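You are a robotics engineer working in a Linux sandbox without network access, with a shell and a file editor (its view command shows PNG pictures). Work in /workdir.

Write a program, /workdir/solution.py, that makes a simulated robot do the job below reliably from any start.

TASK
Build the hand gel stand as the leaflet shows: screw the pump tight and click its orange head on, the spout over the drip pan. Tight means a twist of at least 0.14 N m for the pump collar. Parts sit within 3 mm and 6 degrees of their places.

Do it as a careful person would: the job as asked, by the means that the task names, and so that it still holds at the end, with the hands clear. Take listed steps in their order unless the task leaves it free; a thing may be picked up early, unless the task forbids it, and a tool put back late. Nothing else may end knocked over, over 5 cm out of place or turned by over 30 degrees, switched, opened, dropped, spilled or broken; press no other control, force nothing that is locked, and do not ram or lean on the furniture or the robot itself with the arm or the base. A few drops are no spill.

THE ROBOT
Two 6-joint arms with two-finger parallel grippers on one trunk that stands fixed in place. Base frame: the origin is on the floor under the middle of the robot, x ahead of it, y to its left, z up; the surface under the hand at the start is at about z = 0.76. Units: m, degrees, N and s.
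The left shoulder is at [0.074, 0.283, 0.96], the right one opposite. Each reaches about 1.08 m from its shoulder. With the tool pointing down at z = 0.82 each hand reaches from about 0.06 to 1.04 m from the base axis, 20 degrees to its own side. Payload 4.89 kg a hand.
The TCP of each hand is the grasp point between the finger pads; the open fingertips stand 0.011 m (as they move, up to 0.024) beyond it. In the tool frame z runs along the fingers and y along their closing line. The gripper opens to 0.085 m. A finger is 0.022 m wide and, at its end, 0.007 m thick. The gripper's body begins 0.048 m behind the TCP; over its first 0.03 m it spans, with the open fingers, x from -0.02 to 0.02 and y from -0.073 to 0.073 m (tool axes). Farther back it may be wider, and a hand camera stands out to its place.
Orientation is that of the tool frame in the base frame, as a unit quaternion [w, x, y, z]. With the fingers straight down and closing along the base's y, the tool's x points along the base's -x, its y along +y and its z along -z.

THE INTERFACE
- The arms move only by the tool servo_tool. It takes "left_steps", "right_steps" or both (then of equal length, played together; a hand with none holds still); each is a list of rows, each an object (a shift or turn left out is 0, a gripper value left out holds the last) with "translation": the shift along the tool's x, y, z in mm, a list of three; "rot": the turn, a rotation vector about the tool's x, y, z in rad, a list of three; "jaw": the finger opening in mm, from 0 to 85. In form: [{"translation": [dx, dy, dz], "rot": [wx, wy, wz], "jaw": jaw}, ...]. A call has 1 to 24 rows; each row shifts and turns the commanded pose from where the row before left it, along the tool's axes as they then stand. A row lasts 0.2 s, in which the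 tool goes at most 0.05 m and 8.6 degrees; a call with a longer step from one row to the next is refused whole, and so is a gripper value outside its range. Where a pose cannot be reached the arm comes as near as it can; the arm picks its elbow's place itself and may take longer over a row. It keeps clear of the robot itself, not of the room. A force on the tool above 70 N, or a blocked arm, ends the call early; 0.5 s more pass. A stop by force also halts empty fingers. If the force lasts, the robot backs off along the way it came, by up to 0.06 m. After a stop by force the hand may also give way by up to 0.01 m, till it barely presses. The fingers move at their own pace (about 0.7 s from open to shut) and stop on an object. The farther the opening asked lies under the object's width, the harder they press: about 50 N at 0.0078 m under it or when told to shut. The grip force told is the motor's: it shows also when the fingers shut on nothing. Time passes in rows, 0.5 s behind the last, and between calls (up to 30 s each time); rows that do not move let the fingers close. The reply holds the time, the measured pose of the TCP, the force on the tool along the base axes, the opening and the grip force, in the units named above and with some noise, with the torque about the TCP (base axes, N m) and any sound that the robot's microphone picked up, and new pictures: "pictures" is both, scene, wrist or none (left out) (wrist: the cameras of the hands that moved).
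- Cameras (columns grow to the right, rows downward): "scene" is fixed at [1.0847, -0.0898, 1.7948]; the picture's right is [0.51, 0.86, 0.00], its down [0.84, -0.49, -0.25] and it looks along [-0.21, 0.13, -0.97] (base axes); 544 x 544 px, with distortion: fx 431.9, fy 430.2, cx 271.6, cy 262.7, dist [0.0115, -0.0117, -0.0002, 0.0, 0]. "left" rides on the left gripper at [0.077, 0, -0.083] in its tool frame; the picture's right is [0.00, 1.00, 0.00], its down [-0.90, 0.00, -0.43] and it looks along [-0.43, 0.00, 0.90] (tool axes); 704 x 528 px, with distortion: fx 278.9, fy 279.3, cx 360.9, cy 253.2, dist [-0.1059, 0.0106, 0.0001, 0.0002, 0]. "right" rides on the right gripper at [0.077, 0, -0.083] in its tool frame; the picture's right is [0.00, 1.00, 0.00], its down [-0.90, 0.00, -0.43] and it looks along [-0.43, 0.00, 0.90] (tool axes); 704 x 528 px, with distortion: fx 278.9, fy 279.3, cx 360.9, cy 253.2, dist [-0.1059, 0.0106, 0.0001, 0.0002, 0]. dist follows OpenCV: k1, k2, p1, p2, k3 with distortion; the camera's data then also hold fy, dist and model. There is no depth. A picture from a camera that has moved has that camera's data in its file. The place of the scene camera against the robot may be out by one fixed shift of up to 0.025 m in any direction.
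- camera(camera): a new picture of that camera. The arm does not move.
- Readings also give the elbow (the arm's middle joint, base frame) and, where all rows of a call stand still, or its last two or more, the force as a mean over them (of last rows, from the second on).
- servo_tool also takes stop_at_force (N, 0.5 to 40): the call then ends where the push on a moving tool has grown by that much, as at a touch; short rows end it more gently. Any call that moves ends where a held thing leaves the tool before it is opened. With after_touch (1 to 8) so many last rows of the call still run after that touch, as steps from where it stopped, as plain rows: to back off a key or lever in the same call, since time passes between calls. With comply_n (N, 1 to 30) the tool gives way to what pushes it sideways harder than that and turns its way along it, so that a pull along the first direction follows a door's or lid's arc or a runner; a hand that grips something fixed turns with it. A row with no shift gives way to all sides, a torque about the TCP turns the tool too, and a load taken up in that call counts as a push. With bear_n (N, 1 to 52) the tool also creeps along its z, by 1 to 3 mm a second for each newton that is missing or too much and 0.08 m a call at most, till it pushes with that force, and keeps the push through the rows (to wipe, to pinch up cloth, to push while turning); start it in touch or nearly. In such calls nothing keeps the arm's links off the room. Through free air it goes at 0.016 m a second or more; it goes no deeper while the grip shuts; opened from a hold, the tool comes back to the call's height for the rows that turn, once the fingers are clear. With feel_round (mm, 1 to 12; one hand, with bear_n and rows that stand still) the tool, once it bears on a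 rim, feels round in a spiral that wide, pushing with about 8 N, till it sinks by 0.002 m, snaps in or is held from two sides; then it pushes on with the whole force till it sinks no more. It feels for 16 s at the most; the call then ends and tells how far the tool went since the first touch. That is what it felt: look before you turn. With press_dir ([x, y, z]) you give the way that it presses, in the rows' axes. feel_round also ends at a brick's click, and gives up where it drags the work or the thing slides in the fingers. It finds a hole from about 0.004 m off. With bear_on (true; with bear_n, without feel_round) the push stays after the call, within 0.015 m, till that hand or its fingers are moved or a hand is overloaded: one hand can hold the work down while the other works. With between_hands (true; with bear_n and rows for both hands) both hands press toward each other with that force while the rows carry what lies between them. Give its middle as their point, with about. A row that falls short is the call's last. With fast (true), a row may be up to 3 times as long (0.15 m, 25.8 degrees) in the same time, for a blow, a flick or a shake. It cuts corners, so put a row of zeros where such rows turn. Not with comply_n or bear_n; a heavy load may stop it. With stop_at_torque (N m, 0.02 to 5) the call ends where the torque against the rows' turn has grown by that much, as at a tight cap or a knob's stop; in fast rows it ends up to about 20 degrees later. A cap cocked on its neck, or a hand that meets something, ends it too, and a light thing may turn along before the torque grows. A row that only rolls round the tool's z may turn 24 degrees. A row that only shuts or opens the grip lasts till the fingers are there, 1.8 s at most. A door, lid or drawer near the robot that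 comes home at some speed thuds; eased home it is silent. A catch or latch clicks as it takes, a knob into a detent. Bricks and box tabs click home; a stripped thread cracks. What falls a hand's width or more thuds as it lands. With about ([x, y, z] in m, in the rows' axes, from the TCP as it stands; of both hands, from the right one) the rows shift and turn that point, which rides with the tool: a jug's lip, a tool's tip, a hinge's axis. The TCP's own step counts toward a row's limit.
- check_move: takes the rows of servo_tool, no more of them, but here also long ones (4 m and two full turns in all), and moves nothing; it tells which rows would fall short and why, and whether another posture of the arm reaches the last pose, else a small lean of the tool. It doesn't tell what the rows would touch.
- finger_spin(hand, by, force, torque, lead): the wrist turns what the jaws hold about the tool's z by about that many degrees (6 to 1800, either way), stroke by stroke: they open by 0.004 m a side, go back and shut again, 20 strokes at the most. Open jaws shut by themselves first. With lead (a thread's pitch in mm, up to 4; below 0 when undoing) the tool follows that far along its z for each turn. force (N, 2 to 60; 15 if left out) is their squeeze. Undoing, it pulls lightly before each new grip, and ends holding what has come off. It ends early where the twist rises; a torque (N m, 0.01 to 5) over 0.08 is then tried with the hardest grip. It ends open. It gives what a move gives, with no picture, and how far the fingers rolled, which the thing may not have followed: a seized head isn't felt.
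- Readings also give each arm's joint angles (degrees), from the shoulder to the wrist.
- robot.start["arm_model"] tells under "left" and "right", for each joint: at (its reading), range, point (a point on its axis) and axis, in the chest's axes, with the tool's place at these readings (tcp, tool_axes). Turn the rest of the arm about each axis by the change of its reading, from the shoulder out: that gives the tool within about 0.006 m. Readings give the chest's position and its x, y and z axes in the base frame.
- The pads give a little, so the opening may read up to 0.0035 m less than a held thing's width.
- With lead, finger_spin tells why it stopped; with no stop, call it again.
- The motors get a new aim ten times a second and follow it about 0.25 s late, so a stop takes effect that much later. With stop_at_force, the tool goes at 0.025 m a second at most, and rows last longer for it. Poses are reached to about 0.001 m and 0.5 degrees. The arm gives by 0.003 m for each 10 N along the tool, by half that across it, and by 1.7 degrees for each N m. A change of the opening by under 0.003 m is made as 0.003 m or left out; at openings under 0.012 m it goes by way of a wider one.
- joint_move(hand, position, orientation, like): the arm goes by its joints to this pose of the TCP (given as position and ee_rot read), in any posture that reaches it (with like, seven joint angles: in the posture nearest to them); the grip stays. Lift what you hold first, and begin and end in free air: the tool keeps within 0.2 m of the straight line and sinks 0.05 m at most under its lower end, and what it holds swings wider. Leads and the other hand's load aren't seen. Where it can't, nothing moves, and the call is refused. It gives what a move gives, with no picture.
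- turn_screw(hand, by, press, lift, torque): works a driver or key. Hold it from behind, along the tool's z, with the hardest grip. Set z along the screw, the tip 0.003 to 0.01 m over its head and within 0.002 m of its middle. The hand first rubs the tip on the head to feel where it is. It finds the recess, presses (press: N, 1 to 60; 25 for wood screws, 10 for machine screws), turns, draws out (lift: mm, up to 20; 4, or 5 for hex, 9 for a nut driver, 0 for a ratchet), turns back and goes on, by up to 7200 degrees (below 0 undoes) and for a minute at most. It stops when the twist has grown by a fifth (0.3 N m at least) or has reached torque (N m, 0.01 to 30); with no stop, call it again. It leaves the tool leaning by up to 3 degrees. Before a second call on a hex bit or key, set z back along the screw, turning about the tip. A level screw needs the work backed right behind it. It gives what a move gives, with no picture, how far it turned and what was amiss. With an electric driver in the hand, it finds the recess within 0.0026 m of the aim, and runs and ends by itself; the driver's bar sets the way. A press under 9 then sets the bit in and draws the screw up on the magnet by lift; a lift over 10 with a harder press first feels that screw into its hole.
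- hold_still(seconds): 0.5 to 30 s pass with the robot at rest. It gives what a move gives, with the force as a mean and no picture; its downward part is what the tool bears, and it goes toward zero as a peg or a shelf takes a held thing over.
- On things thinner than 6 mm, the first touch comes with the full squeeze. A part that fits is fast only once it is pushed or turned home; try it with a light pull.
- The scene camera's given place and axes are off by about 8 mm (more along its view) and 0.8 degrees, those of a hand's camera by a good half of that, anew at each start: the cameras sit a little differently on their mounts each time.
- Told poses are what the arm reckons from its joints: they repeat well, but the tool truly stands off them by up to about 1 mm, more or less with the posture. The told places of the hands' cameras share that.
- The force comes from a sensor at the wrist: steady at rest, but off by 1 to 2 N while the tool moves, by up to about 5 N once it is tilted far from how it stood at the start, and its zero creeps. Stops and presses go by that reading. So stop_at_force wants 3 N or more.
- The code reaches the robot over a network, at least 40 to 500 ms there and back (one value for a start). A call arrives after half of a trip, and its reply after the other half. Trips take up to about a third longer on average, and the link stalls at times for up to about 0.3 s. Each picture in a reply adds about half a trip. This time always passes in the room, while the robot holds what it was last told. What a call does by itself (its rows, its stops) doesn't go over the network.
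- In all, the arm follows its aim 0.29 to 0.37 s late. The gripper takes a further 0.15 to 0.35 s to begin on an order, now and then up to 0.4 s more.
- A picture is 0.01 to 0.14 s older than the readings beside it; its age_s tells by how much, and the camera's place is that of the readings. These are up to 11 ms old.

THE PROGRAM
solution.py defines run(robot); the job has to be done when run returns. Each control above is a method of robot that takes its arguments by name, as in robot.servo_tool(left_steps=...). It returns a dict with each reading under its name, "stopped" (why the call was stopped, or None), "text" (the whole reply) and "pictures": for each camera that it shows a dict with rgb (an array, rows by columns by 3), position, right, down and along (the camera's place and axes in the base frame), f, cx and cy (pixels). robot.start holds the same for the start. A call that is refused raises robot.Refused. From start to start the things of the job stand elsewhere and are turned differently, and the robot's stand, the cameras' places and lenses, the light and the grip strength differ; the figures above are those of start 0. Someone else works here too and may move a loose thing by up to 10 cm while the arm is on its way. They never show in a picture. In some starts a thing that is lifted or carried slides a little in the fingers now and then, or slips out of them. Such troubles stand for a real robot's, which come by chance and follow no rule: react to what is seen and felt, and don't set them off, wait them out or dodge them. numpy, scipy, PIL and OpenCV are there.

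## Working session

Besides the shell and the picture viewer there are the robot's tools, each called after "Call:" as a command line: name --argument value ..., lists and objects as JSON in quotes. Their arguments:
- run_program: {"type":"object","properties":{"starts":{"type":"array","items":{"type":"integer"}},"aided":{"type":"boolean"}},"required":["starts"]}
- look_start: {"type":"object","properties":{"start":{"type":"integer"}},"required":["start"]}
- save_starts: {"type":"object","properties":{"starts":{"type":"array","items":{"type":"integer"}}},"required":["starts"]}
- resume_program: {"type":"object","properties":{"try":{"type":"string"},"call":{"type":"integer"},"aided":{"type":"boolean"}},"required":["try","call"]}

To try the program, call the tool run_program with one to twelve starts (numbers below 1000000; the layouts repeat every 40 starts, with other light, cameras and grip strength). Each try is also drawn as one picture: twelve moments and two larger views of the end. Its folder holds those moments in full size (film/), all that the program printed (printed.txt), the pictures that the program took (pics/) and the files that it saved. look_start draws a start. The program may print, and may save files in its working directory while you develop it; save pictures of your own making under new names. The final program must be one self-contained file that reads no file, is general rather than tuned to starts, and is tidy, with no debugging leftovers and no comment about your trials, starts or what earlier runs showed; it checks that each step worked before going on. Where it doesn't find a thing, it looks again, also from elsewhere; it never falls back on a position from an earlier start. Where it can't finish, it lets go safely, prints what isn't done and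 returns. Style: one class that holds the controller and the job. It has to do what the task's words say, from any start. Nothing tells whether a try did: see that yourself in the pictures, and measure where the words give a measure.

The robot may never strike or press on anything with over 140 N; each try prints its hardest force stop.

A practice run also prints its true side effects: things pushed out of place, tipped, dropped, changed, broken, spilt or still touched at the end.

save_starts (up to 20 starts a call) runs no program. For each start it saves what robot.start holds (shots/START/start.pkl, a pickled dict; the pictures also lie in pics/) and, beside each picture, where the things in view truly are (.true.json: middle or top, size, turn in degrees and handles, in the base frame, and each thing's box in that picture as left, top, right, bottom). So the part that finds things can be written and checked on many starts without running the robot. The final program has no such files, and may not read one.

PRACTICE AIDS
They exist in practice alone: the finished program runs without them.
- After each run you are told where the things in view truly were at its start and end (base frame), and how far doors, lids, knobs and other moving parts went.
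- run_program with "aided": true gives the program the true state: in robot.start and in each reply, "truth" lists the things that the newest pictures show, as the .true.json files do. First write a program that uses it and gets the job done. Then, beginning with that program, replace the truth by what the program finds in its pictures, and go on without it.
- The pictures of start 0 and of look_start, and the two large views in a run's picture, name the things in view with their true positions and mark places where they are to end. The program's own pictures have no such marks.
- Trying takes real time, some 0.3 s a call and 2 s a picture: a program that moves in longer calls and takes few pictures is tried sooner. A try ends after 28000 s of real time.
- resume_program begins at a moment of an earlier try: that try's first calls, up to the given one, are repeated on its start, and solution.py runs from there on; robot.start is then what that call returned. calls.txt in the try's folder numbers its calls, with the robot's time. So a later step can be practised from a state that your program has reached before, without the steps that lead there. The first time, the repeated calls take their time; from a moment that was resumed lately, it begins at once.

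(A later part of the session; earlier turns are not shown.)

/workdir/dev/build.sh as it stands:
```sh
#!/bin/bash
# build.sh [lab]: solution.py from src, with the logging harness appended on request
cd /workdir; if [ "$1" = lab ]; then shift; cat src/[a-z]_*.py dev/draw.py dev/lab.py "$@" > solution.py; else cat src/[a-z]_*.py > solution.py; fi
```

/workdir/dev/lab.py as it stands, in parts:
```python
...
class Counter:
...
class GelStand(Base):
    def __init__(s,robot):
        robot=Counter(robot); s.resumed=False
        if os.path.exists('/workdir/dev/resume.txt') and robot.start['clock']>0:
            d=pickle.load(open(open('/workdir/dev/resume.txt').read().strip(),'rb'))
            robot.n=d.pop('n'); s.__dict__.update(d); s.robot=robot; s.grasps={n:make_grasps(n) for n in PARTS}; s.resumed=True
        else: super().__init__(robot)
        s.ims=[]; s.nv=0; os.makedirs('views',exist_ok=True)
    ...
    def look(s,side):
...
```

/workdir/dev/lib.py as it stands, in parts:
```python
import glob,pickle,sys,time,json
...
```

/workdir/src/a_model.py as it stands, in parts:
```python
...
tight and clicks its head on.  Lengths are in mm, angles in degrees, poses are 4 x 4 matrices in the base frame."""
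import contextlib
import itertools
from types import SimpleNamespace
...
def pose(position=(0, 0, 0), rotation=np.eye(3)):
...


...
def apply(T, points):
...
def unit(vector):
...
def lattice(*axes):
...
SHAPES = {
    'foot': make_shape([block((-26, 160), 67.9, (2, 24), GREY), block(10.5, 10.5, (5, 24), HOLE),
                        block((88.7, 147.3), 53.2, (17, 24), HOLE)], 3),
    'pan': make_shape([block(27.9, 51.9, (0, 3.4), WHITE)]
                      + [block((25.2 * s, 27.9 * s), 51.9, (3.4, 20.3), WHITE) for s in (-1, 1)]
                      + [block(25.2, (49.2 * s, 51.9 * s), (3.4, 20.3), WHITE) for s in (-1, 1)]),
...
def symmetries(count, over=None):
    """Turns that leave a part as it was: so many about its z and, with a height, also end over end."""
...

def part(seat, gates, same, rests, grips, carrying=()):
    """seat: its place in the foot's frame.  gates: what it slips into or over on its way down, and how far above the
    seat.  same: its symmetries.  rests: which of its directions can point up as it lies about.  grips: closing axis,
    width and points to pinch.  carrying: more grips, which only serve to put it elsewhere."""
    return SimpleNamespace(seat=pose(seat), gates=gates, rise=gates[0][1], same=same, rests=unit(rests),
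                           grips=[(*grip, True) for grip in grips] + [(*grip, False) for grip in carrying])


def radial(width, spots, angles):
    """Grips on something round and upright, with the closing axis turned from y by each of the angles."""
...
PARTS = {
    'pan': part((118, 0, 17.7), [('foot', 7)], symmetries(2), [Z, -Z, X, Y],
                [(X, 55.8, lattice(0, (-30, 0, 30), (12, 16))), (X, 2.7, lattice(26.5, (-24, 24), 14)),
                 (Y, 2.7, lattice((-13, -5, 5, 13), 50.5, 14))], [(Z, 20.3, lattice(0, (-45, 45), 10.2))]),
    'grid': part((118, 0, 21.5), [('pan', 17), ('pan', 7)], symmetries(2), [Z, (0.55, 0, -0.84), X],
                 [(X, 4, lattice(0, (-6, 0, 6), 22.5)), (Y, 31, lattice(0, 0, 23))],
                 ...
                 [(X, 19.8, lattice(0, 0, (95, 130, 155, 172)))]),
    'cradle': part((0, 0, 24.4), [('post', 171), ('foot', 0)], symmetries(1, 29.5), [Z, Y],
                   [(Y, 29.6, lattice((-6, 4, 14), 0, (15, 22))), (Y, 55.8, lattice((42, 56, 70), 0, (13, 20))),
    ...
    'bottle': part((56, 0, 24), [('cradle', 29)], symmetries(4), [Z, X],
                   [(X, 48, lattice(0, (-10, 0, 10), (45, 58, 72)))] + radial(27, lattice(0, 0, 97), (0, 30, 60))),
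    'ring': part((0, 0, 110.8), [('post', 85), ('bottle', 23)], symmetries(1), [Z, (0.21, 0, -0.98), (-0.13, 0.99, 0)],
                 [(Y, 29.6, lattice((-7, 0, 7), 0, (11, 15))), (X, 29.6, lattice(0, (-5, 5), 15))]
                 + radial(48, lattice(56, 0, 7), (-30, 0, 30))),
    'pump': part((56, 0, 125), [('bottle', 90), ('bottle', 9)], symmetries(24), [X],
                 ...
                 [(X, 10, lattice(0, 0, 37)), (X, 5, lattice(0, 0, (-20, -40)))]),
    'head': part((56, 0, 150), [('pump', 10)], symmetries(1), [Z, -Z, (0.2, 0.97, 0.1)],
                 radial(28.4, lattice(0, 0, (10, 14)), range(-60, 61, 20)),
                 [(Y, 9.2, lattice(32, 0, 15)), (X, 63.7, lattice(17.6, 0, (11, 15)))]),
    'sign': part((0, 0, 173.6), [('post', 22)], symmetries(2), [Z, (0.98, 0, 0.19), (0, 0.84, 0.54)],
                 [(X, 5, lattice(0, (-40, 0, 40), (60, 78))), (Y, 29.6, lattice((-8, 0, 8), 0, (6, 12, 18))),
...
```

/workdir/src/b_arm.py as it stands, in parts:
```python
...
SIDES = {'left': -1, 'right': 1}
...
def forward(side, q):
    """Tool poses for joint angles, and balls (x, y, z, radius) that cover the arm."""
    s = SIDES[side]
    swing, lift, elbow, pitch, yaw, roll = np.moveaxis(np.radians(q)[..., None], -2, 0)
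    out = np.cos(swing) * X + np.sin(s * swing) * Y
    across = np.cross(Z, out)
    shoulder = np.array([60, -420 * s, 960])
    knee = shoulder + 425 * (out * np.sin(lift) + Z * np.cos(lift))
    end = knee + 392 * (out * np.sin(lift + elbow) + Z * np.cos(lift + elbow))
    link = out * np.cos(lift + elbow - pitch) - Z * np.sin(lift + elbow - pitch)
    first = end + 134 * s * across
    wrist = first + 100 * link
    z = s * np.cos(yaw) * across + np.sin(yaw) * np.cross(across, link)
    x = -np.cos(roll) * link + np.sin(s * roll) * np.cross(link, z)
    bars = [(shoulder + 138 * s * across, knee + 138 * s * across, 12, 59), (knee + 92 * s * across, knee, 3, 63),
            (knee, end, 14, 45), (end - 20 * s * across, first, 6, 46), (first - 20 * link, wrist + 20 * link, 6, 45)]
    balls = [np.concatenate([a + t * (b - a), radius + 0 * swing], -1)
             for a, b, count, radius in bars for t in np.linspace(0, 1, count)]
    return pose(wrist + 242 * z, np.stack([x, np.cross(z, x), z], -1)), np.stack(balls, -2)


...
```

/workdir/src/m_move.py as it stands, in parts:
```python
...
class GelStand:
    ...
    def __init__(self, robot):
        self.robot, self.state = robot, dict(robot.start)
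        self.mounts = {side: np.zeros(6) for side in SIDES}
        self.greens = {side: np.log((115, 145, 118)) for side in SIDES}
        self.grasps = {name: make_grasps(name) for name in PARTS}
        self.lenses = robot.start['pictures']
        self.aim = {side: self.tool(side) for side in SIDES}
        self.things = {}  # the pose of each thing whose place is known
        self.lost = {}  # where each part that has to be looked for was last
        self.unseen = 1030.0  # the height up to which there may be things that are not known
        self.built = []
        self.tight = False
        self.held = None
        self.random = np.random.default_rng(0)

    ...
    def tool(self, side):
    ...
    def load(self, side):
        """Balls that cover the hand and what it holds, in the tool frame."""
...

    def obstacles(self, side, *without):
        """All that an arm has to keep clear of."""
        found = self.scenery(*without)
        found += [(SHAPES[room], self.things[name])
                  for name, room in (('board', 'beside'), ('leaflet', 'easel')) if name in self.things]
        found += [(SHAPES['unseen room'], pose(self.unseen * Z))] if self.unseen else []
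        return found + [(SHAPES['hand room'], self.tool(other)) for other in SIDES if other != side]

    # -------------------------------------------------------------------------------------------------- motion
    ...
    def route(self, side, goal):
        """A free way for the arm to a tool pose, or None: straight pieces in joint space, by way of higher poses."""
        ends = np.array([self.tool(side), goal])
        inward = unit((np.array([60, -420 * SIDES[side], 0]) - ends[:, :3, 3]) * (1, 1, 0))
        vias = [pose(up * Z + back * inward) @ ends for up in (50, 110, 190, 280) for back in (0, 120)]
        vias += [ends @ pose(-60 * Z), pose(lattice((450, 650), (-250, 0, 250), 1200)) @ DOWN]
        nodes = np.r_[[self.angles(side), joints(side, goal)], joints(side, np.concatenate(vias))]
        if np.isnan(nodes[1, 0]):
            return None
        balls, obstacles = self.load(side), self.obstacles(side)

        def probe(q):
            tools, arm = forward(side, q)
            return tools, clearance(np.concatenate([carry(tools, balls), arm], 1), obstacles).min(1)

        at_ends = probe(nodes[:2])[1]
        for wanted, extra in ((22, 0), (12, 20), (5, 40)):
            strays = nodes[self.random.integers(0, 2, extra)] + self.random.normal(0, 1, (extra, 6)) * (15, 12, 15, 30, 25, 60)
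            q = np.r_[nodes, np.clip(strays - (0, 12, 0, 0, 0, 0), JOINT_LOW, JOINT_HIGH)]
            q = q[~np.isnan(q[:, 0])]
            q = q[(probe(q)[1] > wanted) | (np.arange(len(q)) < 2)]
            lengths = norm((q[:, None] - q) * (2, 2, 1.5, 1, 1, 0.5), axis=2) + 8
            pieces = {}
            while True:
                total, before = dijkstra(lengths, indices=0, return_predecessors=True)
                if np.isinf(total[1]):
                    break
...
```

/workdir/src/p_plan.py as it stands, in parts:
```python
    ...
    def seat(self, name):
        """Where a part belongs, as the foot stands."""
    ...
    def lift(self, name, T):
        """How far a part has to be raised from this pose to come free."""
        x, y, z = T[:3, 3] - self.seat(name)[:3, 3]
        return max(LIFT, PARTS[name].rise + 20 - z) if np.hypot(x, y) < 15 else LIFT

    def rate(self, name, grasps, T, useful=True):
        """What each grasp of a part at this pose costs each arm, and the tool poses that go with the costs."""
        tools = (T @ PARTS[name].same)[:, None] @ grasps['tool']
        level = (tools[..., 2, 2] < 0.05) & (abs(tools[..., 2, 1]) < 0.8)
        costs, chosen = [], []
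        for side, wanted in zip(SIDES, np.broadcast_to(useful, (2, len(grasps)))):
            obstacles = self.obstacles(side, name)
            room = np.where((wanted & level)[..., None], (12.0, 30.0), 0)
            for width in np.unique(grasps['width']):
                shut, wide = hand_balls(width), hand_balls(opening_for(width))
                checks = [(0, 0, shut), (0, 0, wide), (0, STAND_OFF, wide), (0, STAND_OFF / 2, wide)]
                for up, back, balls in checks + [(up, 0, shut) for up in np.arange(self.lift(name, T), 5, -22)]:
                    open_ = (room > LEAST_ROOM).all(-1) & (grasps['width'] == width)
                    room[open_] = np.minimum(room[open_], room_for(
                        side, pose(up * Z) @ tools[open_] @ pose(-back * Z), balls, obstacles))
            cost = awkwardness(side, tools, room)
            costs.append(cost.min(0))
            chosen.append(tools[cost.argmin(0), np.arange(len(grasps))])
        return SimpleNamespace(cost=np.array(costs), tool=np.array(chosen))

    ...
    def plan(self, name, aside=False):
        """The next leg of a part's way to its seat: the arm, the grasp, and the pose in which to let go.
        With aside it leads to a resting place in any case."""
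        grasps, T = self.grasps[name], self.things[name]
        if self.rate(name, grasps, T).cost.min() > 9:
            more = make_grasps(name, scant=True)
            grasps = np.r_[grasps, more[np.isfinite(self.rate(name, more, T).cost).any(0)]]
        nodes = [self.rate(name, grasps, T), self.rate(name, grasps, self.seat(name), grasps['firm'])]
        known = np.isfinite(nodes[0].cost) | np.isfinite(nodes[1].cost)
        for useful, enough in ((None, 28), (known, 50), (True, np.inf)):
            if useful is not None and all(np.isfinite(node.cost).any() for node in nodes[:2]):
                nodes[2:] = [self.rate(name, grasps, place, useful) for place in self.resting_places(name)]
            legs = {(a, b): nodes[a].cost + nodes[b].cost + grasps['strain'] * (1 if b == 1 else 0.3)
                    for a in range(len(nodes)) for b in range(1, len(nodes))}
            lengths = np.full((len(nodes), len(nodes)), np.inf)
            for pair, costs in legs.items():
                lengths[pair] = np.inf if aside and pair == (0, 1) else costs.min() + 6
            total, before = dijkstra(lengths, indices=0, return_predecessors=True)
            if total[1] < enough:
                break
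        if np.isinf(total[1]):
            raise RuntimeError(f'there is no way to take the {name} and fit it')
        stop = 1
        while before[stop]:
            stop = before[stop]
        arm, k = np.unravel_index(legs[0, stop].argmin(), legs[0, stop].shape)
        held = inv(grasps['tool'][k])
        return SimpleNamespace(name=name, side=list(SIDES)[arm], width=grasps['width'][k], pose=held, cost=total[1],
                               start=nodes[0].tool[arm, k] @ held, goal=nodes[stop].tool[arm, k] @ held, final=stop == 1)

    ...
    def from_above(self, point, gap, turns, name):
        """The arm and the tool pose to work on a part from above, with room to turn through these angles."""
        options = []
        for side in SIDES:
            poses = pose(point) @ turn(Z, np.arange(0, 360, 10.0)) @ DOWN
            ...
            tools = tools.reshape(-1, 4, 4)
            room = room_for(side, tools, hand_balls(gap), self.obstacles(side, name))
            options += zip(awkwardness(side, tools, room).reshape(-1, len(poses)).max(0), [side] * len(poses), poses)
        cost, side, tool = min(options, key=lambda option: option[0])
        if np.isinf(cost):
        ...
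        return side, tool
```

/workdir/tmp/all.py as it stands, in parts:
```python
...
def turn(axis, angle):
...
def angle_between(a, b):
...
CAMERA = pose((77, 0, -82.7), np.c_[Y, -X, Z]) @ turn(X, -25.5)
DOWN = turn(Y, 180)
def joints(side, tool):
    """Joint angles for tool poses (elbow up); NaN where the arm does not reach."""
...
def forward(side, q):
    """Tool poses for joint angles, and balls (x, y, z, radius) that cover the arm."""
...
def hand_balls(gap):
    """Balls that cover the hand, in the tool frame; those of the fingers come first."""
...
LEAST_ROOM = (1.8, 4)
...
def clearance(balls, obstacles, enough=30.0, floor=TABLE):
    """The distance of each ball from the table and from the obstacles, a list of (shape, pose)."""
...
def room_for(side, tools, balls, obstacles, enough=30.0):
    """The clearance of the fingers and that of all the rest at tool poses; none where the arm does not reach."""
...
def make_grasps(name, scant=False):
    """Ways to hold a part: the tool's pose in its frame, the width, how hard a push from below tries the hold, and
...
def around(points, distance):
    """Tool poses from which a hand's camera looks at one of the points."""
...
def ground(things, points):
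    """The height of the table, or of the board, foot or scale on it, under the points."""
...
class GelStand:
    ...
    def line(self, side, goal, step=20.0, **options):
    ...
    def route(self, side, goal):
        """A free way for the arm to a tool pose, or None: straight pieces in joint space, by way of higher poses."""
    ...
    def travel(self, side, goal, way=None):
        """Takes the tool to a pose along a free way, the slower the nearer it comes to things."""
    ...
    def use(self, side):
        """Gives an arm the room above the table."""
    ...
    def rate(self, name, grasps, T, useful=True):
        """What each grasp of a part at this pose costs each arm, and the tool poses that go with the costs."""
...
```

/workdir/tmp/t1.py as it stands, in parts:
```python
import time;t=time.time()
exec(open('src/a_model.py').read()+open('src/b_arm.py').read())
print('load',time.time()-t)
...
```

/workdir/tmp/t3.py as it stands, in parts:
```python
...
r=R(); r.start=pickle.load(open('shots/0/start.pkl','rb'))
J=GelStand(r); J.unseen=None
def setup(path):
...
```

```bash
cd /workdir; cp -r src tmp/src_ctx6; python - <<'E'
def sub(f,*pairs):
    s=open('src/'+f).read()
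    for a,b in zip(pairs[::2],pairs[1::2]):
        assert s.count(a)==1,(f,a,s.count(a)); s=s.replace(a,b)
    open('src/'+f,'w').write(s)
open('tmp/ed.py','w').write('''def sub(f,*pairs):
    f='/workdir/'+(f if '/' in f else 'src/'+f); s=open(f).read()
    for a,b in zip(pairs[::2],pairs[1::2]):
        assert s.count(a)==1,(f,a,s.count(a)); s=s.replace(a,b)
    open(f,'w').write(s)
''')
sub('a_model.py',
 "[Z, (0.55, 0, -0.84), X]","[Z, (0.58, 0, -0.82), (0.98, 0, 0.2)]",
 "symmetries(1, 29.5), [Z, Y],","symmetries(1, 29.5), [Z, (0.29, 0.96, 0)],",
 "symmetries(1), [Z, (0.21, 0, -0.98), (-0.13, 0.99, 0)],\n","symmetries(1),\n                 [Z, (-0.21, 0, -0.98), (0.13, 0.99, 0), (0.13, -0.99, 0)],\n",
 "[Z, -Z, (0.2, 0.97, 0.1)]","[Z, -Z, (-0.2, 0.97, 0.1), (-0.2, -0.97, 0.1)]",
 "[Z, (0.98, 0, 0.19), (0, 0.84, 0.54)]","[Z, (0.98, 0, -0.19), (0, 0.54, 0.84)]",
 "def part(seat, gates, same, rests, grips, carrying=()):","def part(seat, gates, same, rests, grips, carrying=(), push=4):",
 "carrying: more grips, which only serve to put it elsewhere.\"\"\"","carrying: more grips, which only serve to put it elsewhere.  push: the force, in N,\n    with which it may be pushed through a gate.\"\"\"",
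 "same=same, rests=unit(rests),","same=same, rests=unit(rests), push=push,",
 "radial(27, lattice(0, 0, 97), (0, 30, 60))),","radial(27, lattice(0, 0, 97), (0, 30, 60)),\n                   push=13),",
 "import contextlib\n","import collections\nimport contextlib\n")
sub('b_arm.py',
 """    bars = [(shoulder + 138 * s * across, knee + 138 * s * across, 12, 59), (knee + 92 * s * across, knee, 3, 63),
            (knee, end, 14, 45), (end - 20 * s * across, first, 6, 46), (first - 20 * link, wrist + 20 * link, 6, 45)]
""","""    inward = s * across
    bars = [(shoulder + 138 * inward, knee + 138 * inward, 12, 56), (knee + 138 * inward, knee, 1, 104),
            (knee + 46 * inward, knee, 2, 63), (knee + 7 * inward, end + 7 * inward, 14, 50),
            (end - 20 * inward, first, 6, 46), (first - 20 * link, wrist + 20 * link, 6, 45)]
""",
 "    first = end + 134 * s * across\n","    first = end + 134 * s * across\n")
sub('m_move.py',
 """    def obstacles(self, side, *without):
        \"\"\"All that an arm has to keep clear of.\"\"\"""","""    def obstacles(self, *without):
        \"\"\"All on the table that an arm has to keep clear of.\"\"\"""",
 """        found += [(SHAPES['unseen room'], pose(self.unseen * Z))] if self.unseen else []
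        return found + [(SHAPES['hand room'], self.tool(other)) for other in SIDES if other != side]
""","""        return found + ([(SHAPES['unseen room'], pose(self.unseen * Z))] if self.unseen else [])
""",
 "        balls, obstacles = self.load(side), self.obstacles(side)\n","        balls = self.load(side)\n        obstacles = self.obstacles() + [(SHAPES['hand room'], self.tool(other)) for other in SIDES if other != side]\n",
 "        at_ends = probe(nodes[:2])[1]\n","        at_ends = probe(nodes[:2])[1]\n        if at_ends[1] < 0:\n            return None\n",
 "        self.built = []\n","        self.built = []\n        self.picks = {name: collections.Counter() for name in PARTS}  # how often by which arm and across which width\n")
sub('n_look.py',"self.obstacles(side)","self.obstacles()")
sub('p_plan.py',
 "x, y, z = T[:3, 3] - self.seat(name)[:3, 3]","x, y, z = apply(T, SHAPES[name].middle) - apply(self.seat(name), SHAPES[name].middle)",
 "        costs, chosen = [], []\n","        costs, chosen, obstacles = [], [], self.obstacles(name)\n",
 "            obstacles = self.obstacles(side, name)\n","",
 "SimpleNamespace(cost=np.array(costs), tool=np.array(chosen))","SimpleNamespace(pose=T, cost=np.array(costs), tool=np.array(chosen))",
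 "        With aside it leads to a resting place in any case.\"\"\"","        With aside it leads to a resting place in any case.  What has been tried before counts as worse.\"\"\"",
 "        known = np.isfinite","        picks = self.picks[name]\n        nodes[0].cost += [[4 * picks[side, width] for width in grasps['width']] for side in SIDES]\n        known = np.isfinite",
 "costs.min() + 6\n","costs.min() + 6 + 2 * sum(picks.values())\n",
 """        held = inv(grasps['tool'][k])
""","""        held = inv(nodes[stop].tool[arm, k]) @ nodes[stop].pose
""",
 "goal=nodes[stop].tool[arm, k] @ held, final","goal=nodes[stop].pose, final",
 "self.obstacles(side, name))\n            options","self.obstacles(name))\n            options")
E
python - <<'E'
import re
s=open('/workdir/tmp/t3.py').read()
print(s[:0])
E
time bash tmp/plan_all.sh
```

```text
0: paR23 grR11 poL9 crR22>L13 slR15 boL11 riL15 puL25>L15 scL heL28>L12 prL siL9 11s
rss 211
rss 212
1: paFAIL grR16 poR9 crR17 slR15 boL11 riL25>L15 puR25>R15 TOPFAIL heL25>L13 TOPFAIL siL10 11s
2: paR12 grR10 poR9 crR13 slR15 boL11 riL15 puR24>R15 scR heR25>R12 prR siL9 11s
3: paL11 grL10 poL9 crR12 slL15 boR10 riL15 puR24>R14 scL heL12 prL siR10 10s
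4: paL11 grL12 poL9 crR12 slR14 boR10 riR15 puL24>L14 scR heL12 prR siR9 12s
5: paL11 grL10 poL9 crR12 slL15 boR10 riR15 puR17 scR heR13 prR siR9 6s
6: paR11 grL10 poR9 crR12 slL15 boR10 riR14 puR20 scR heR13 prR siR9 6s
7: paL11 grL10 poL9 crR12 slL15 boR10 riR15 puL15 scL heL12 prL siR10 7s
8: (riL28) paR12 grR10 poR9 crR22>R12 slR15 boL11 riL15 puL15 scL heR13 prL siL23>L9 14s
9: paL12 grL10 poL9 crR12 slL15 boR16 riR15 puR24>R14 scR heL12 prR siR9 11s
10: (rifail) paR11 grR10 poR9 crR16 slR14 boL11 riFAIL puL17 scR heL12 prR siL9 8s
11: (hefail) paR23>R12 grR10 poR9 crR15 slR14 boL11 riL15 puR24>R15 scR heFAIL prR siL9 14s
12: (hefail) paL14 grR13 poL9 crR24>L13 slR14 boL11 riL16 puL24>L15 scL heFAIL prL siL9 13s
13: paL11 grL10 poL9 crL12 slL15 boR10 riR15 puL15 scL heL12 prL siR9 7s
14: (hefail) paR12 grR10 poR9 crR14 slR16 boR11 riL15 puR17 scR heFAIL prR siL25>L15 11s
15: paL11 grL10 poL9 crL13 slR14 boR10 riR15 puR20 scR heL14 prR siR10 6s
16: paL11 grL9 poL9 crL13 slL15 boR10 riR15 puR24>R14 scR heR12 prR siR9 13s
17: paR12 grR10 poR9 crR12 slR15 boL11 riL26>R15 puR24>R15 scR heR14 prR siL9 11s
18: paR27>R12 grR10 poR9 crR15 slR14 boL11 riL15 puR16 scR heL25>L13 prR siL9 10s
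19: (crL28) paR12 grR11 poR9 crR15 slR14 boL11 riL16 puR16 scL heL13 prL siL9 8s
20: paR12 grR10 poR9 crL24>L13 slR15 boL16 riL16 puL19 scR heL12 prR siL9 6s
21: paR12 grR10 poR9 crR15 slR14 boR11 riR17 puL29>L15 scR heR25>R12 prR siL26>L16 15s
22: paL12 grL9 poL9 crR12 slL24>L14 boR21>R12 riR15 puL18 scR heR13 prR siR9 16s
23: paL12 grL9 poL9 crR12 slL14 boR10 riR15 puL24>L14 scR heL13 prR siR9 12s
24: paR11 grR10 poR9 crR12 slR15 boR11 riL16 puL20 scR heL24>L13 prR siR9 8s
25: paR12 grR11 poR9 crL15 slR15 boR13 riL15 puR25>R15 scR heL13 prR siL26>L17 13s
26: paR25>L15 grL13 poL9 crR24>L15 slR14 boL11 riL15 puL25>L15 scL heL14 prL siR31>R21 13s
27: paL11 grL10 poL9 crR12 slL15 boR10 riR15 puR25>R14 scL heL13 prL siR10 12s
28: (crfail) paR13 grR11 poR9 crFAIL slR15 boL11 riL16 puR16 scL heL27>L12 prL siL9 10s
29: paR12 grR10 poR9 crR13 slR15 boL15 riL15 puR24>R15 scR heR14 prR siR9 10s
30: paL22 grR11 poR9 crR14 slR15 boL11 riL24>L15 puR18 scR heL24>L12 prR siR9 9s
31: (heR28) paR11 grR11 poR9 crR23>R12 slR14 boR11 riL15 puR18 scR heR12 prR siR9 10s
32: paR12 grR10 poR9 crR13 slR15 boL24>L15 riL15 puR19 scR heR14 prR siL9 9s
33: paL11 grL12 poL9 crL12 slL14 boR10 riR15 puR17 scR heL12 prR siR9 6s
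34: paL11 grL10 poL10 crL13 slL15 boR10 riR15 puR17 scR heR13 prR siL23 5s
35: paL11 grL11 poL9 crR12 slR14 boR12 riR15 puR27>L14 scR heR12 prR siR9 12s
36: paL11 grL9 poL9 crL12 slL14 boR10 riR15 puR18 scL heL12 prL siR10 7s
37: paR13 grR10 poR9 crR12 slR14 boR11 riL26>L15 puR16 scR heR14 prR siR9 7s
38: paR28>R12 grR10 poR9 crR15 slR15 boR11 riL32>L15 puL21 scR heL25>L13 prR siR9 10s
39: (hefail) paR12 grR10 poR9 crR23>R13 slR14 boR24>R15 riL15 puR26>R15 scR heFAIL prR siR24>R15 18s
real	3m27.111s
user	6m35.923s
sys	0m10.956s
```

```bash
cd /workdir; cat > tmp/u5.py <<'E'
import sys; args=sys.argv[1:]; sys.argv=sys.argv[:1]; __name__='x'
exec(open('/workdir/tmp/t3.py').read())
for a in args:
    k,name=a.split(':'); setup('lay/start'+k); T=J.things[name]; m=apply(T,SHAPES[name].middle)
    print(k,name,m.round(0),'up',T[2,:3].round(2),'x',T[:3,0].round(2),'board',apply(inv(J.things['board']),m).round(0),'ground',ground(J.things,m))
    for side in SIDES:
        row=''
        for az in range(-90,91,15):
            tilts=np.arange(0,80,5.); ok=np.zeros(len(tilts),bool); ok2=ok.copy()
            for roll in (0,180):
                tools=pose(np.r_[m[:2],ground(J.things,m)+24])@turn(Z,az)@turn(Y,-tilts)@DOWN@turn(Z,roll)
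                ok|=(room_for(side,tools,hand_balls(30),J.obstacles(name))>LEAST_ROOM).all(1)
            row+=' %d:%s'%(az,'%d-%d'%(tilts[ok].min(),tilts[ok].max()) if ok.any() else '-')
        print('   ',side,row)
E
python tmp/u5.py 1:pan 10:ring 11:head 12:head 14:head 39:head 28:cradle
```

```text
1 pan [1006.   13.  779.] up [0.22 0.06 0.97] x [-0.94  0.26  0.22] board [165.  -6.  18.] ground 760.0
    left  -90:- -75:- -60:- -45:- -30:- -15:- 0:- 15:- 30:- 45:- 60:- 75:- 90:-
    right  -90:- -75:- -60:- -45:- -30:- -15:- 0:- 15:- 30:- 45:- 60:- 75:- 90:-
10 ring [935.  72. 770.] up [0.   0.01 1.  ] x [-0.14  0.99  0.  ] board [195. 101.  10.] ground 760.0
    left  -90:- -75:- -60:- -45:- -30:- -15:- 0:- 15:- 30:- 45:- 60:- 75:- 90:-
    right  -90:- -75:- -60:- -45:- -30:- -15:- 0:- 15:- 30:- 45:- 60:- 75:- 90:-
11 head [979. -42. 769.] up [-0. -0.  1.] x [-0.98 -0.19 -0.  ] board [190. -12.   9.] ground 760.0
    left  -90:- -75:- -60:- -45:- -30:- -15:- 0:- 15:- 30:- 45:- 60:- 75:- 90:-
    right  -90:- -75:- -60:- -45:- -30:- -15:- 0:- 15:- 30:- 45:- 60:- 75:- 90:-
12 head [963.  73. 769.] up [-0.01 -0.01  1.  ] x [ 0.12 -0.99 -0.01] board [173.   3.   9.] ground 760.0
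    left  -90:- -75:- -60:- -45:- -30:- -15:- 0:- 15:- 30:- 45:- 60:- 75:- 90:-
    right  -90:- -75:- -60:- -45:- -30:- -15:- 0:- 15:- 30:- 45:- 60:- 75:- 90:-
14 head [981. -59. 769.] up [-0.   -0.04  1.  ] x [-0.44 -0.9  -0.  ] board [190.  71.   8.] ground 760.0
    left  -90:- -75:- -60:- -45:- -30:- -15:- 0:- 15:- 30:- 45:- 60:- 75:- 90:-
    right  -90:- -75:- -60:- -45:- -30:- -15:- 0:- 15:- 30:- 45:- 60:- 75:- 90:-
39 head [988.  75. 768.] up [-0.01 -0.    1.  ] x [ 0.17 -0.99 -0.01] board [198. 105.   8.] ground 760.0
    left  -90:- -75:- -60:- -45:- -30:- -15:- 0:- 15:- 30:- 45:- 60:- 75:- 90:-
    right  -90:- -75:- -60:- -45:- -30:- -15:- 0:- 15:- 30:- 45:- 60:- 75:- 90:-
28 cradle [984. -45. 779.] up [0.05 0.16 0.99] x [-0.31  0.95  0.05] board [193. -66.  19.] ground 760.0
    left  -90:- -75:- -60:- -45:- -30:- -15:- 0:- 15:- 30:- 45:- 60:- 75:- 90:-
    right  -90:- -75:- -60:- -45:- -30:- -15:- 0:- 15:- 30:- 45:- 60:- 75:- 90:-
```

```bash
cd /workdir; sed -i 's/ground(J.things,m)+24\])@turn(Z,az)@turn(Y,-tilts)@DOWN@turn(Z,roll)/ground(J.things,m)+14])@turn(Z,az)@turn(Y,-tilts)@DOWN@turn(Z,roll)@pose(-23*Z)/' tmp/u5.py; python tmp/u5.py 1:pan 10:ring 11:head 12:head 14:head 39:head 28:cradle
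```

```text
1 pan [1006.   13.  779.] up [0.22 0.06 0.97] x [-0.94  0.26  0.22] board [165.  -6.  18.] ground 760.0
    left  -90:- -75:- -60:- -45:- -30:- -15:- 0:- 15:- 30:- 45:- 60:- 75:- 90:-
    right  -90:- -75:- -60:- -45:- -30:- -15:- 0:- 15:- 30:- 45:- 60:- 75:- 90:-
10 ring [935.  72. 770.] up [0.   0.01 1.  ] x [-0.14  0.99  0.  ] board [195. 101.  10.] ground 760.0
    left  -90:- -75:- -60:25-45 -45:20-40 -30:15-40 -15:20-25 0:20-35 15:30-35 30:- 45:- 60:- 75:- 90:-
    right  -90:- -75:- -60:- -45:- -30:- -15:- 0:- 15:- 30:- 45:- 60:- 75:- 90:-
11 head [979. -42. 769.] up [-0. -0.  1.] x [-0.98 -0.19 -0.  ] board [190. -12.   9.] ground 760.0
    left  -90:- -75:- -60:- -45:- -30:- -15:- 0:- 15:- 30:- 45:- 60:- 75:- 90:-
    right  -90:- -75:- -60:- -45:- -30:- -15:- 0:- 15:- 30:- 45:- 60:- 75:- 90:-
12 head [963.  73. 769.] up [-0.01 -0.01  1.  ] x [ 0.12 -0.99 -0.01] board [173.   3.   9.] ground 760.0
    left  -90:- -75:- -60:- -45:- -30:- -15:- 0:- 15:- 30:- 45:- 60:- 75:- 90:-
    right  -90:- -75:- -60:- -45:- -30:- -15:- 0:- 15:- 30:- 45:- 60:- 75:- 90:-
14 head [981. -59. 769.] up [-0.   -0.04  1.  ] x [-0.44 -0.9  -0.  ] board [190.  71.   8.] ground 760.0
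    left  -90:- -75:- -60:- -45:- -30:- -15:- 0:- 15:- 30:- 45:- 60:- 75:- 90:-
    right  -90:- -75:- -60:- -45:- -30:- -15:- 0:- 15:- 30:- 45:- 60:- 75:- 90:-
39 head [988.  75. 768.] up [-0.01 -0.    1.  ] x [ 0.17 -0.99 -0.01] board [198. 105.   8.] ground 760.0
    left  -90:- -75:- -60:- -45:- -30:- -15:- 0:- 15:- 30:- 45:- 60:- 75:- 90:-
    right  -90:- -75:- -60:- -45:- -30:- -15:- 0:- 15:- 30:- 45:- 60:- 75:- 90:-
28 cradle [984. -45. 779.] up [0.05 0.16 0.99] x [-0.31  0.95  0.05] board [193. -66.  19.] ground 760.0
    left  -90:- -75:- -60:- -45:- -30:- -15:- 0:- 15:- 30:- 45:- 60:- 75:- 90:-
    right  -90:- -75:- -60:- -45:- -30:- -15:- 0:- 15:- 30:- 45:- 60:- 75:- 90:-
```

```bash
cd /workdir; cat > tmp/u6.py <<'E'
import sys; args=sys.argv[1:]; sys.argv=sys.argv[:1]; __name__='x'
exec(open('/workdir/tmp/t3.py').read())
for a in args:
    k,name=a.split(':'); setup('lay/start'+k); T=J.things[name]; L=J.things.pop('leaflet')
    gr=np.r_[J.grasps[name],make_grasps(name,True)]; r=J.rate(name,gr,T); out=f'{k} {name}:'
    for arm,side in enumerate(SIDES):
        ok=np.isfinite(r.cost[arm])
        if not ok.any(): out+=f' {side} none;'; continue
        B=forward(side,joints(side,r.tool[arm,ok]))[1]
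        def gap(L): return clearance(B,[(SHAPES['leaflet'],L)],100,-1e3).min(1)
        g=gap(L); s=SIDES[side]; need=next((d for d in range(0,400,10) if gap(pose(s*d*Y)@L).max()>8),None)
        c=pose(apply(L,(0,0,200))); turns=[a for a in range(-40,41,5) if gap(c@turn(Z,a)@inv(c)@L).max()>8]
        out+=' %s n%d best gap %.0f tilt %.0f, shift %s, turns %s;'%(side,ok.sum(),g.max(),angle_between(r.tool[arm,ok][g.argmax(),:3,2],-Z),need,turns)
    print(out)
print(J.robot.start['arm_model']['right'].keys() if hasattr(J.robot.start['arm_model']['right'],'keys') else '',[j['range'] for j in J.robot.start['arm_model']['right']['joints']])
E
python tmp/u6.py 1:pan 10:ring 11:head 12:head 14:head 39:head 28:cradle 0:pan 18:pan 19:cradle 8:ring 31:head 25:cradle
```

```text
1 pan: left n29 best gap -42 tilt 40, shift 180, turns []; right none;Traceback (most recent call last):
  File "/workdir/tmp/u6.py", line 4, in <module>
    k,name=a.split(':'); setup('lay/start'+k); T=J.things[name]; L=J.things.pop('leaflet')
                         ~~~~~^^^^^^^^^^^^^^^
  File "<string>", line 7, in setup
AttributeError: 'types.SimpleNamespace' object has no attribute 'start'
```

```bash
cd /workdir; sed -i 's/; r=J.rate(name,gr,T)/; rr=J.rate(name,gr,T)/; s/r\.cost\[arm\]/rr.cost[arm]/; s/r\.tool\[arm,ok\]/rr.tool[arm,ok]/g' tmp/u6.py; python tmp/u6.py 1:pan 10:ring 11:head 12:head 14:head 39:head 28:cradle 0:pan 18:pan 19:cradle 8:ring 31:head 25:cradle
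```

```text
1 pan: left n29 best gap -42 tilt 40, shift 180, turns []; right none;
10 ring: left n551 best gap 7 tilt 37, shift 20, turns [-40, -35, -30, -25, 5, 10, 15, 20, 25, 30, 35, 40]; right n10 best gap -43 tilt 22, shift 140, turns [-40, -35];
11 head: left n20 best gap -51 tilt 45, shift 210, turns []; right n53 best gap -24 tilt 23, shift 100, turns [-40, -35, -30, -25, 25, 30, 35, 40];
12 head: left n52 best gap -21 tilt 29, shift 110, turns []; right none;
14 head: left n22 best gap -51 tilt 50, shift 70, turns [-40, 20, 25, 30, 35, 40]; right n106 best gap -21 tilt 45, shift 60, turns [-40, -35, -30, -25, 30, 35, 40];
39 head: left n251 best gap 7 tilt 37, shift 10, turns [-40, -35, -30, -25, 5, 10, 15, 20, 25, 30, 35, 40]; right none;
28 cradle: left n75 best gap -56 tilt 43, shift 110, turns [35, 40]; right n38 best gap -19 tilt 28, shift 70, turns [-40, -35, -30, 15, 20, 25, 30, 35, 40];
0 pan: left none; right n229 best gap 100 tilt 45, shift 0, turns [-40, -35, -30, -25, -20, -15, -10, -5, 0, 5, 10, 15, 20, 25, 30, 35, 40];
18 pan: left n93 best gap -26 tilt 37, shift 230, turns []; right n10 best gap 35 tilt 45, shift 0, turns [-40, -35, -30, -25, -20, -15, -10, -5, 0, 5, 10, 15, 20, 25, 30, 35, 40];
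19 cradle: left n828 best gap 10 tilt 38, shift 0, turns [-40, -35, -30, -25, -20, -15, -10, -5, 0, 15, 20, 25, 30, 35, 40]; right none;
8 ring: left n208 best gap 8 tilt 40, shift 0, turns [-40, -35, -30, -25, 0, 5, 10, 15, 20, 25, 30, 35, 40]; right n279 best gap 19 tilt 23, shift 0, turns [-40, -35, -30, -25, -20, -15, -10, -5, 0, 5, 10, 15, 20, 25, 30, 35, 40];
31 head: left none; right n20 best gap 10 tilt 23, shift 0, turns [-25, -20, -15, -10, -5, 0, 5, 10, 15, 20, 25, 30, 35, 40];
25 cradle: left n59 best gap 67 tilt 39, shift 0, turns [-40, -35, -30, -25, -20, -15, -10, -5, 0, 5, 10, 15, 20, 25, 30, 35, 40]; right n831 best gap -24 tilt 49, shift 180, turns [];Traceback (most recent call last):
  File "/workdir/tmp/u6.py", line 15, in <module>
    print(J.robot.start['arm_model']['right'].keys() if hasattr(J.robot.start['arm_model']['right'],'keys') else '',[j['range'] for j in J.robot.start['arm_model']['right']['joints']])
                                                                                                                                         ~~~~~~~~~~~~~~~~~~~~~~~~~~~~~~~~~~~^^^^^^^^^^
KeyError: 'joints'
```

```bash
cd /workdir; cat > dev/x6.py <<'E'
def run(robot):
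    J=GelStand(robot); k=int(os.getcwd().split('start')[1]); J.things=pickle.load(open(f'/workdir/lay/start{k}/found.pkl','rb')); J.unseen=None
    for side in SIDES: J.line(side,pose(60*Z)@J.aim[side])
    L=J.things['leaflet']; ims=[]
    for side,s in SIDES.items():
        J.use(side); c=apply(L,(-40,-130*s,130)); tools=around([c],330); cams=tools@CAMERA
        for want in ((0.5,.75*s,-.45),(0.1,.6*s,-.8)):
            ok=room_for(side,tools,J.load(side),J.obstacles()).min(1)>20
            for i in np.flatnonzero(ok)[np.argsort(angle_between(cams[ok,:3,2],want)+.1*angle_between(cams[ok,:3,1],-Z))][:6]:
                if w:=J.route(side,tools[i]): J.travel(side,tools[i],w); v=J.look(side); ims.append(v.image[...,::-1]); print(side,cams[i,:3,3],cams[i,:3,2]); break
    cv2.imwrite('back.png',np.hstack([cv2.resize(i,None,fx=.7,fy=.7,interpolation=cv2.INTER_AREA) for i in ims]))
E
python - <<'E'
exec(open('/workdir/tmp/ed.py').read())
sub('dev/lab.py',"s.robot=robot; s.grasps=","s.robot=robot; s.picks=d.get('picks') or {n:collections.Counter() for n in PARTS}; s.grasps=")
E
dev/build.sh lab dev/x6.py
```

```text
(no output)
```

Call:
run_program --starts '[1]' --aided true

```text
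start 1: the program ran to its end; ended at 27 s after 12 calls; force stops 0; side effects: none; picture: runs/041_start1/film.png
truly, at the start (base frame, m): drip pan middle [1.005, 0.014, 0.779], turned 75.0 degrees; drip grid middle [0.778, -0.27, 0.785], turned -66.0 degrees; square post middle [0.745, -0.13, 0.866], turned 90.0 degrees; bottle cradle middle [0.91, -0.12, 0.786], turned 90.0 degrees; spacer sleeve middle [0.793, -0.172, 0.799], turned -31.0 degrees; empty refill bottle middle [0.85, 0.17, 0.826], turned 94.0 degrees; neck ring middle [0.971, 0.329, 0.781], turned -7.0 degrees; hand gel sign middle [0.711, 0.232, 0.816], turned 13.0 degrees; pump collar middle [0.685, -0.129, 0.788], turned -106.0 degrees; pump head middle [0.952, 0.223, 0.78], turned -22.0 degrees; gel stand leaflet middle [0.499, 0.084, 0.893], turned 94.0 degrees
truly, at the end (base frame, m): drip pan middle [1.005, 0.014, 0.779], turned 75.0 degrees; drip grid middle [0.778, -0.27, 0.785], turned -66.0 degrees; square post middle [0.745, -0.13, 0.866], turned 90.0 degrees; bottle cradle middle [0.91, -0.12, 0.786], turned 90.0 degrees; spacer sleeve middle [0.793, -0.172, 0.799], turned -31.0 degrees; empty refill bottle middle [0.85, 0.17, 0.826], turned 94.0 degrees; neck ring middle [0.971, 0.329, 0.781], turned -7.0 degrees; hand gel sign middle [0.711, 0.232, 0.816], turned 13.0 degrees; pump collar middle [0.685, -0.129, 0.788], turned -106.0 degrees; pump head middle [0.952, 0.223, 0.78], turned -22.0 degrees; gel stand leaflet middle [0.499, 0.084, 0.893], turned 94.0 degrees; spray bottle middle [0.47, 0.74, 0.895], turned -70.0 degrees
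left [ 374.2  410.7 1091.3] [ 0.4 -0.8 -0.5]
left [ 421.1  329.4 1157.1] [ 0.1 -0.6 -0.8]
right [ 392.2 -252.8 1089.8] [ 0.4  0.8 -0.5]
right [ 439.1 -171.5 1155.5] [ 0.1  0.6 -0.8]
```

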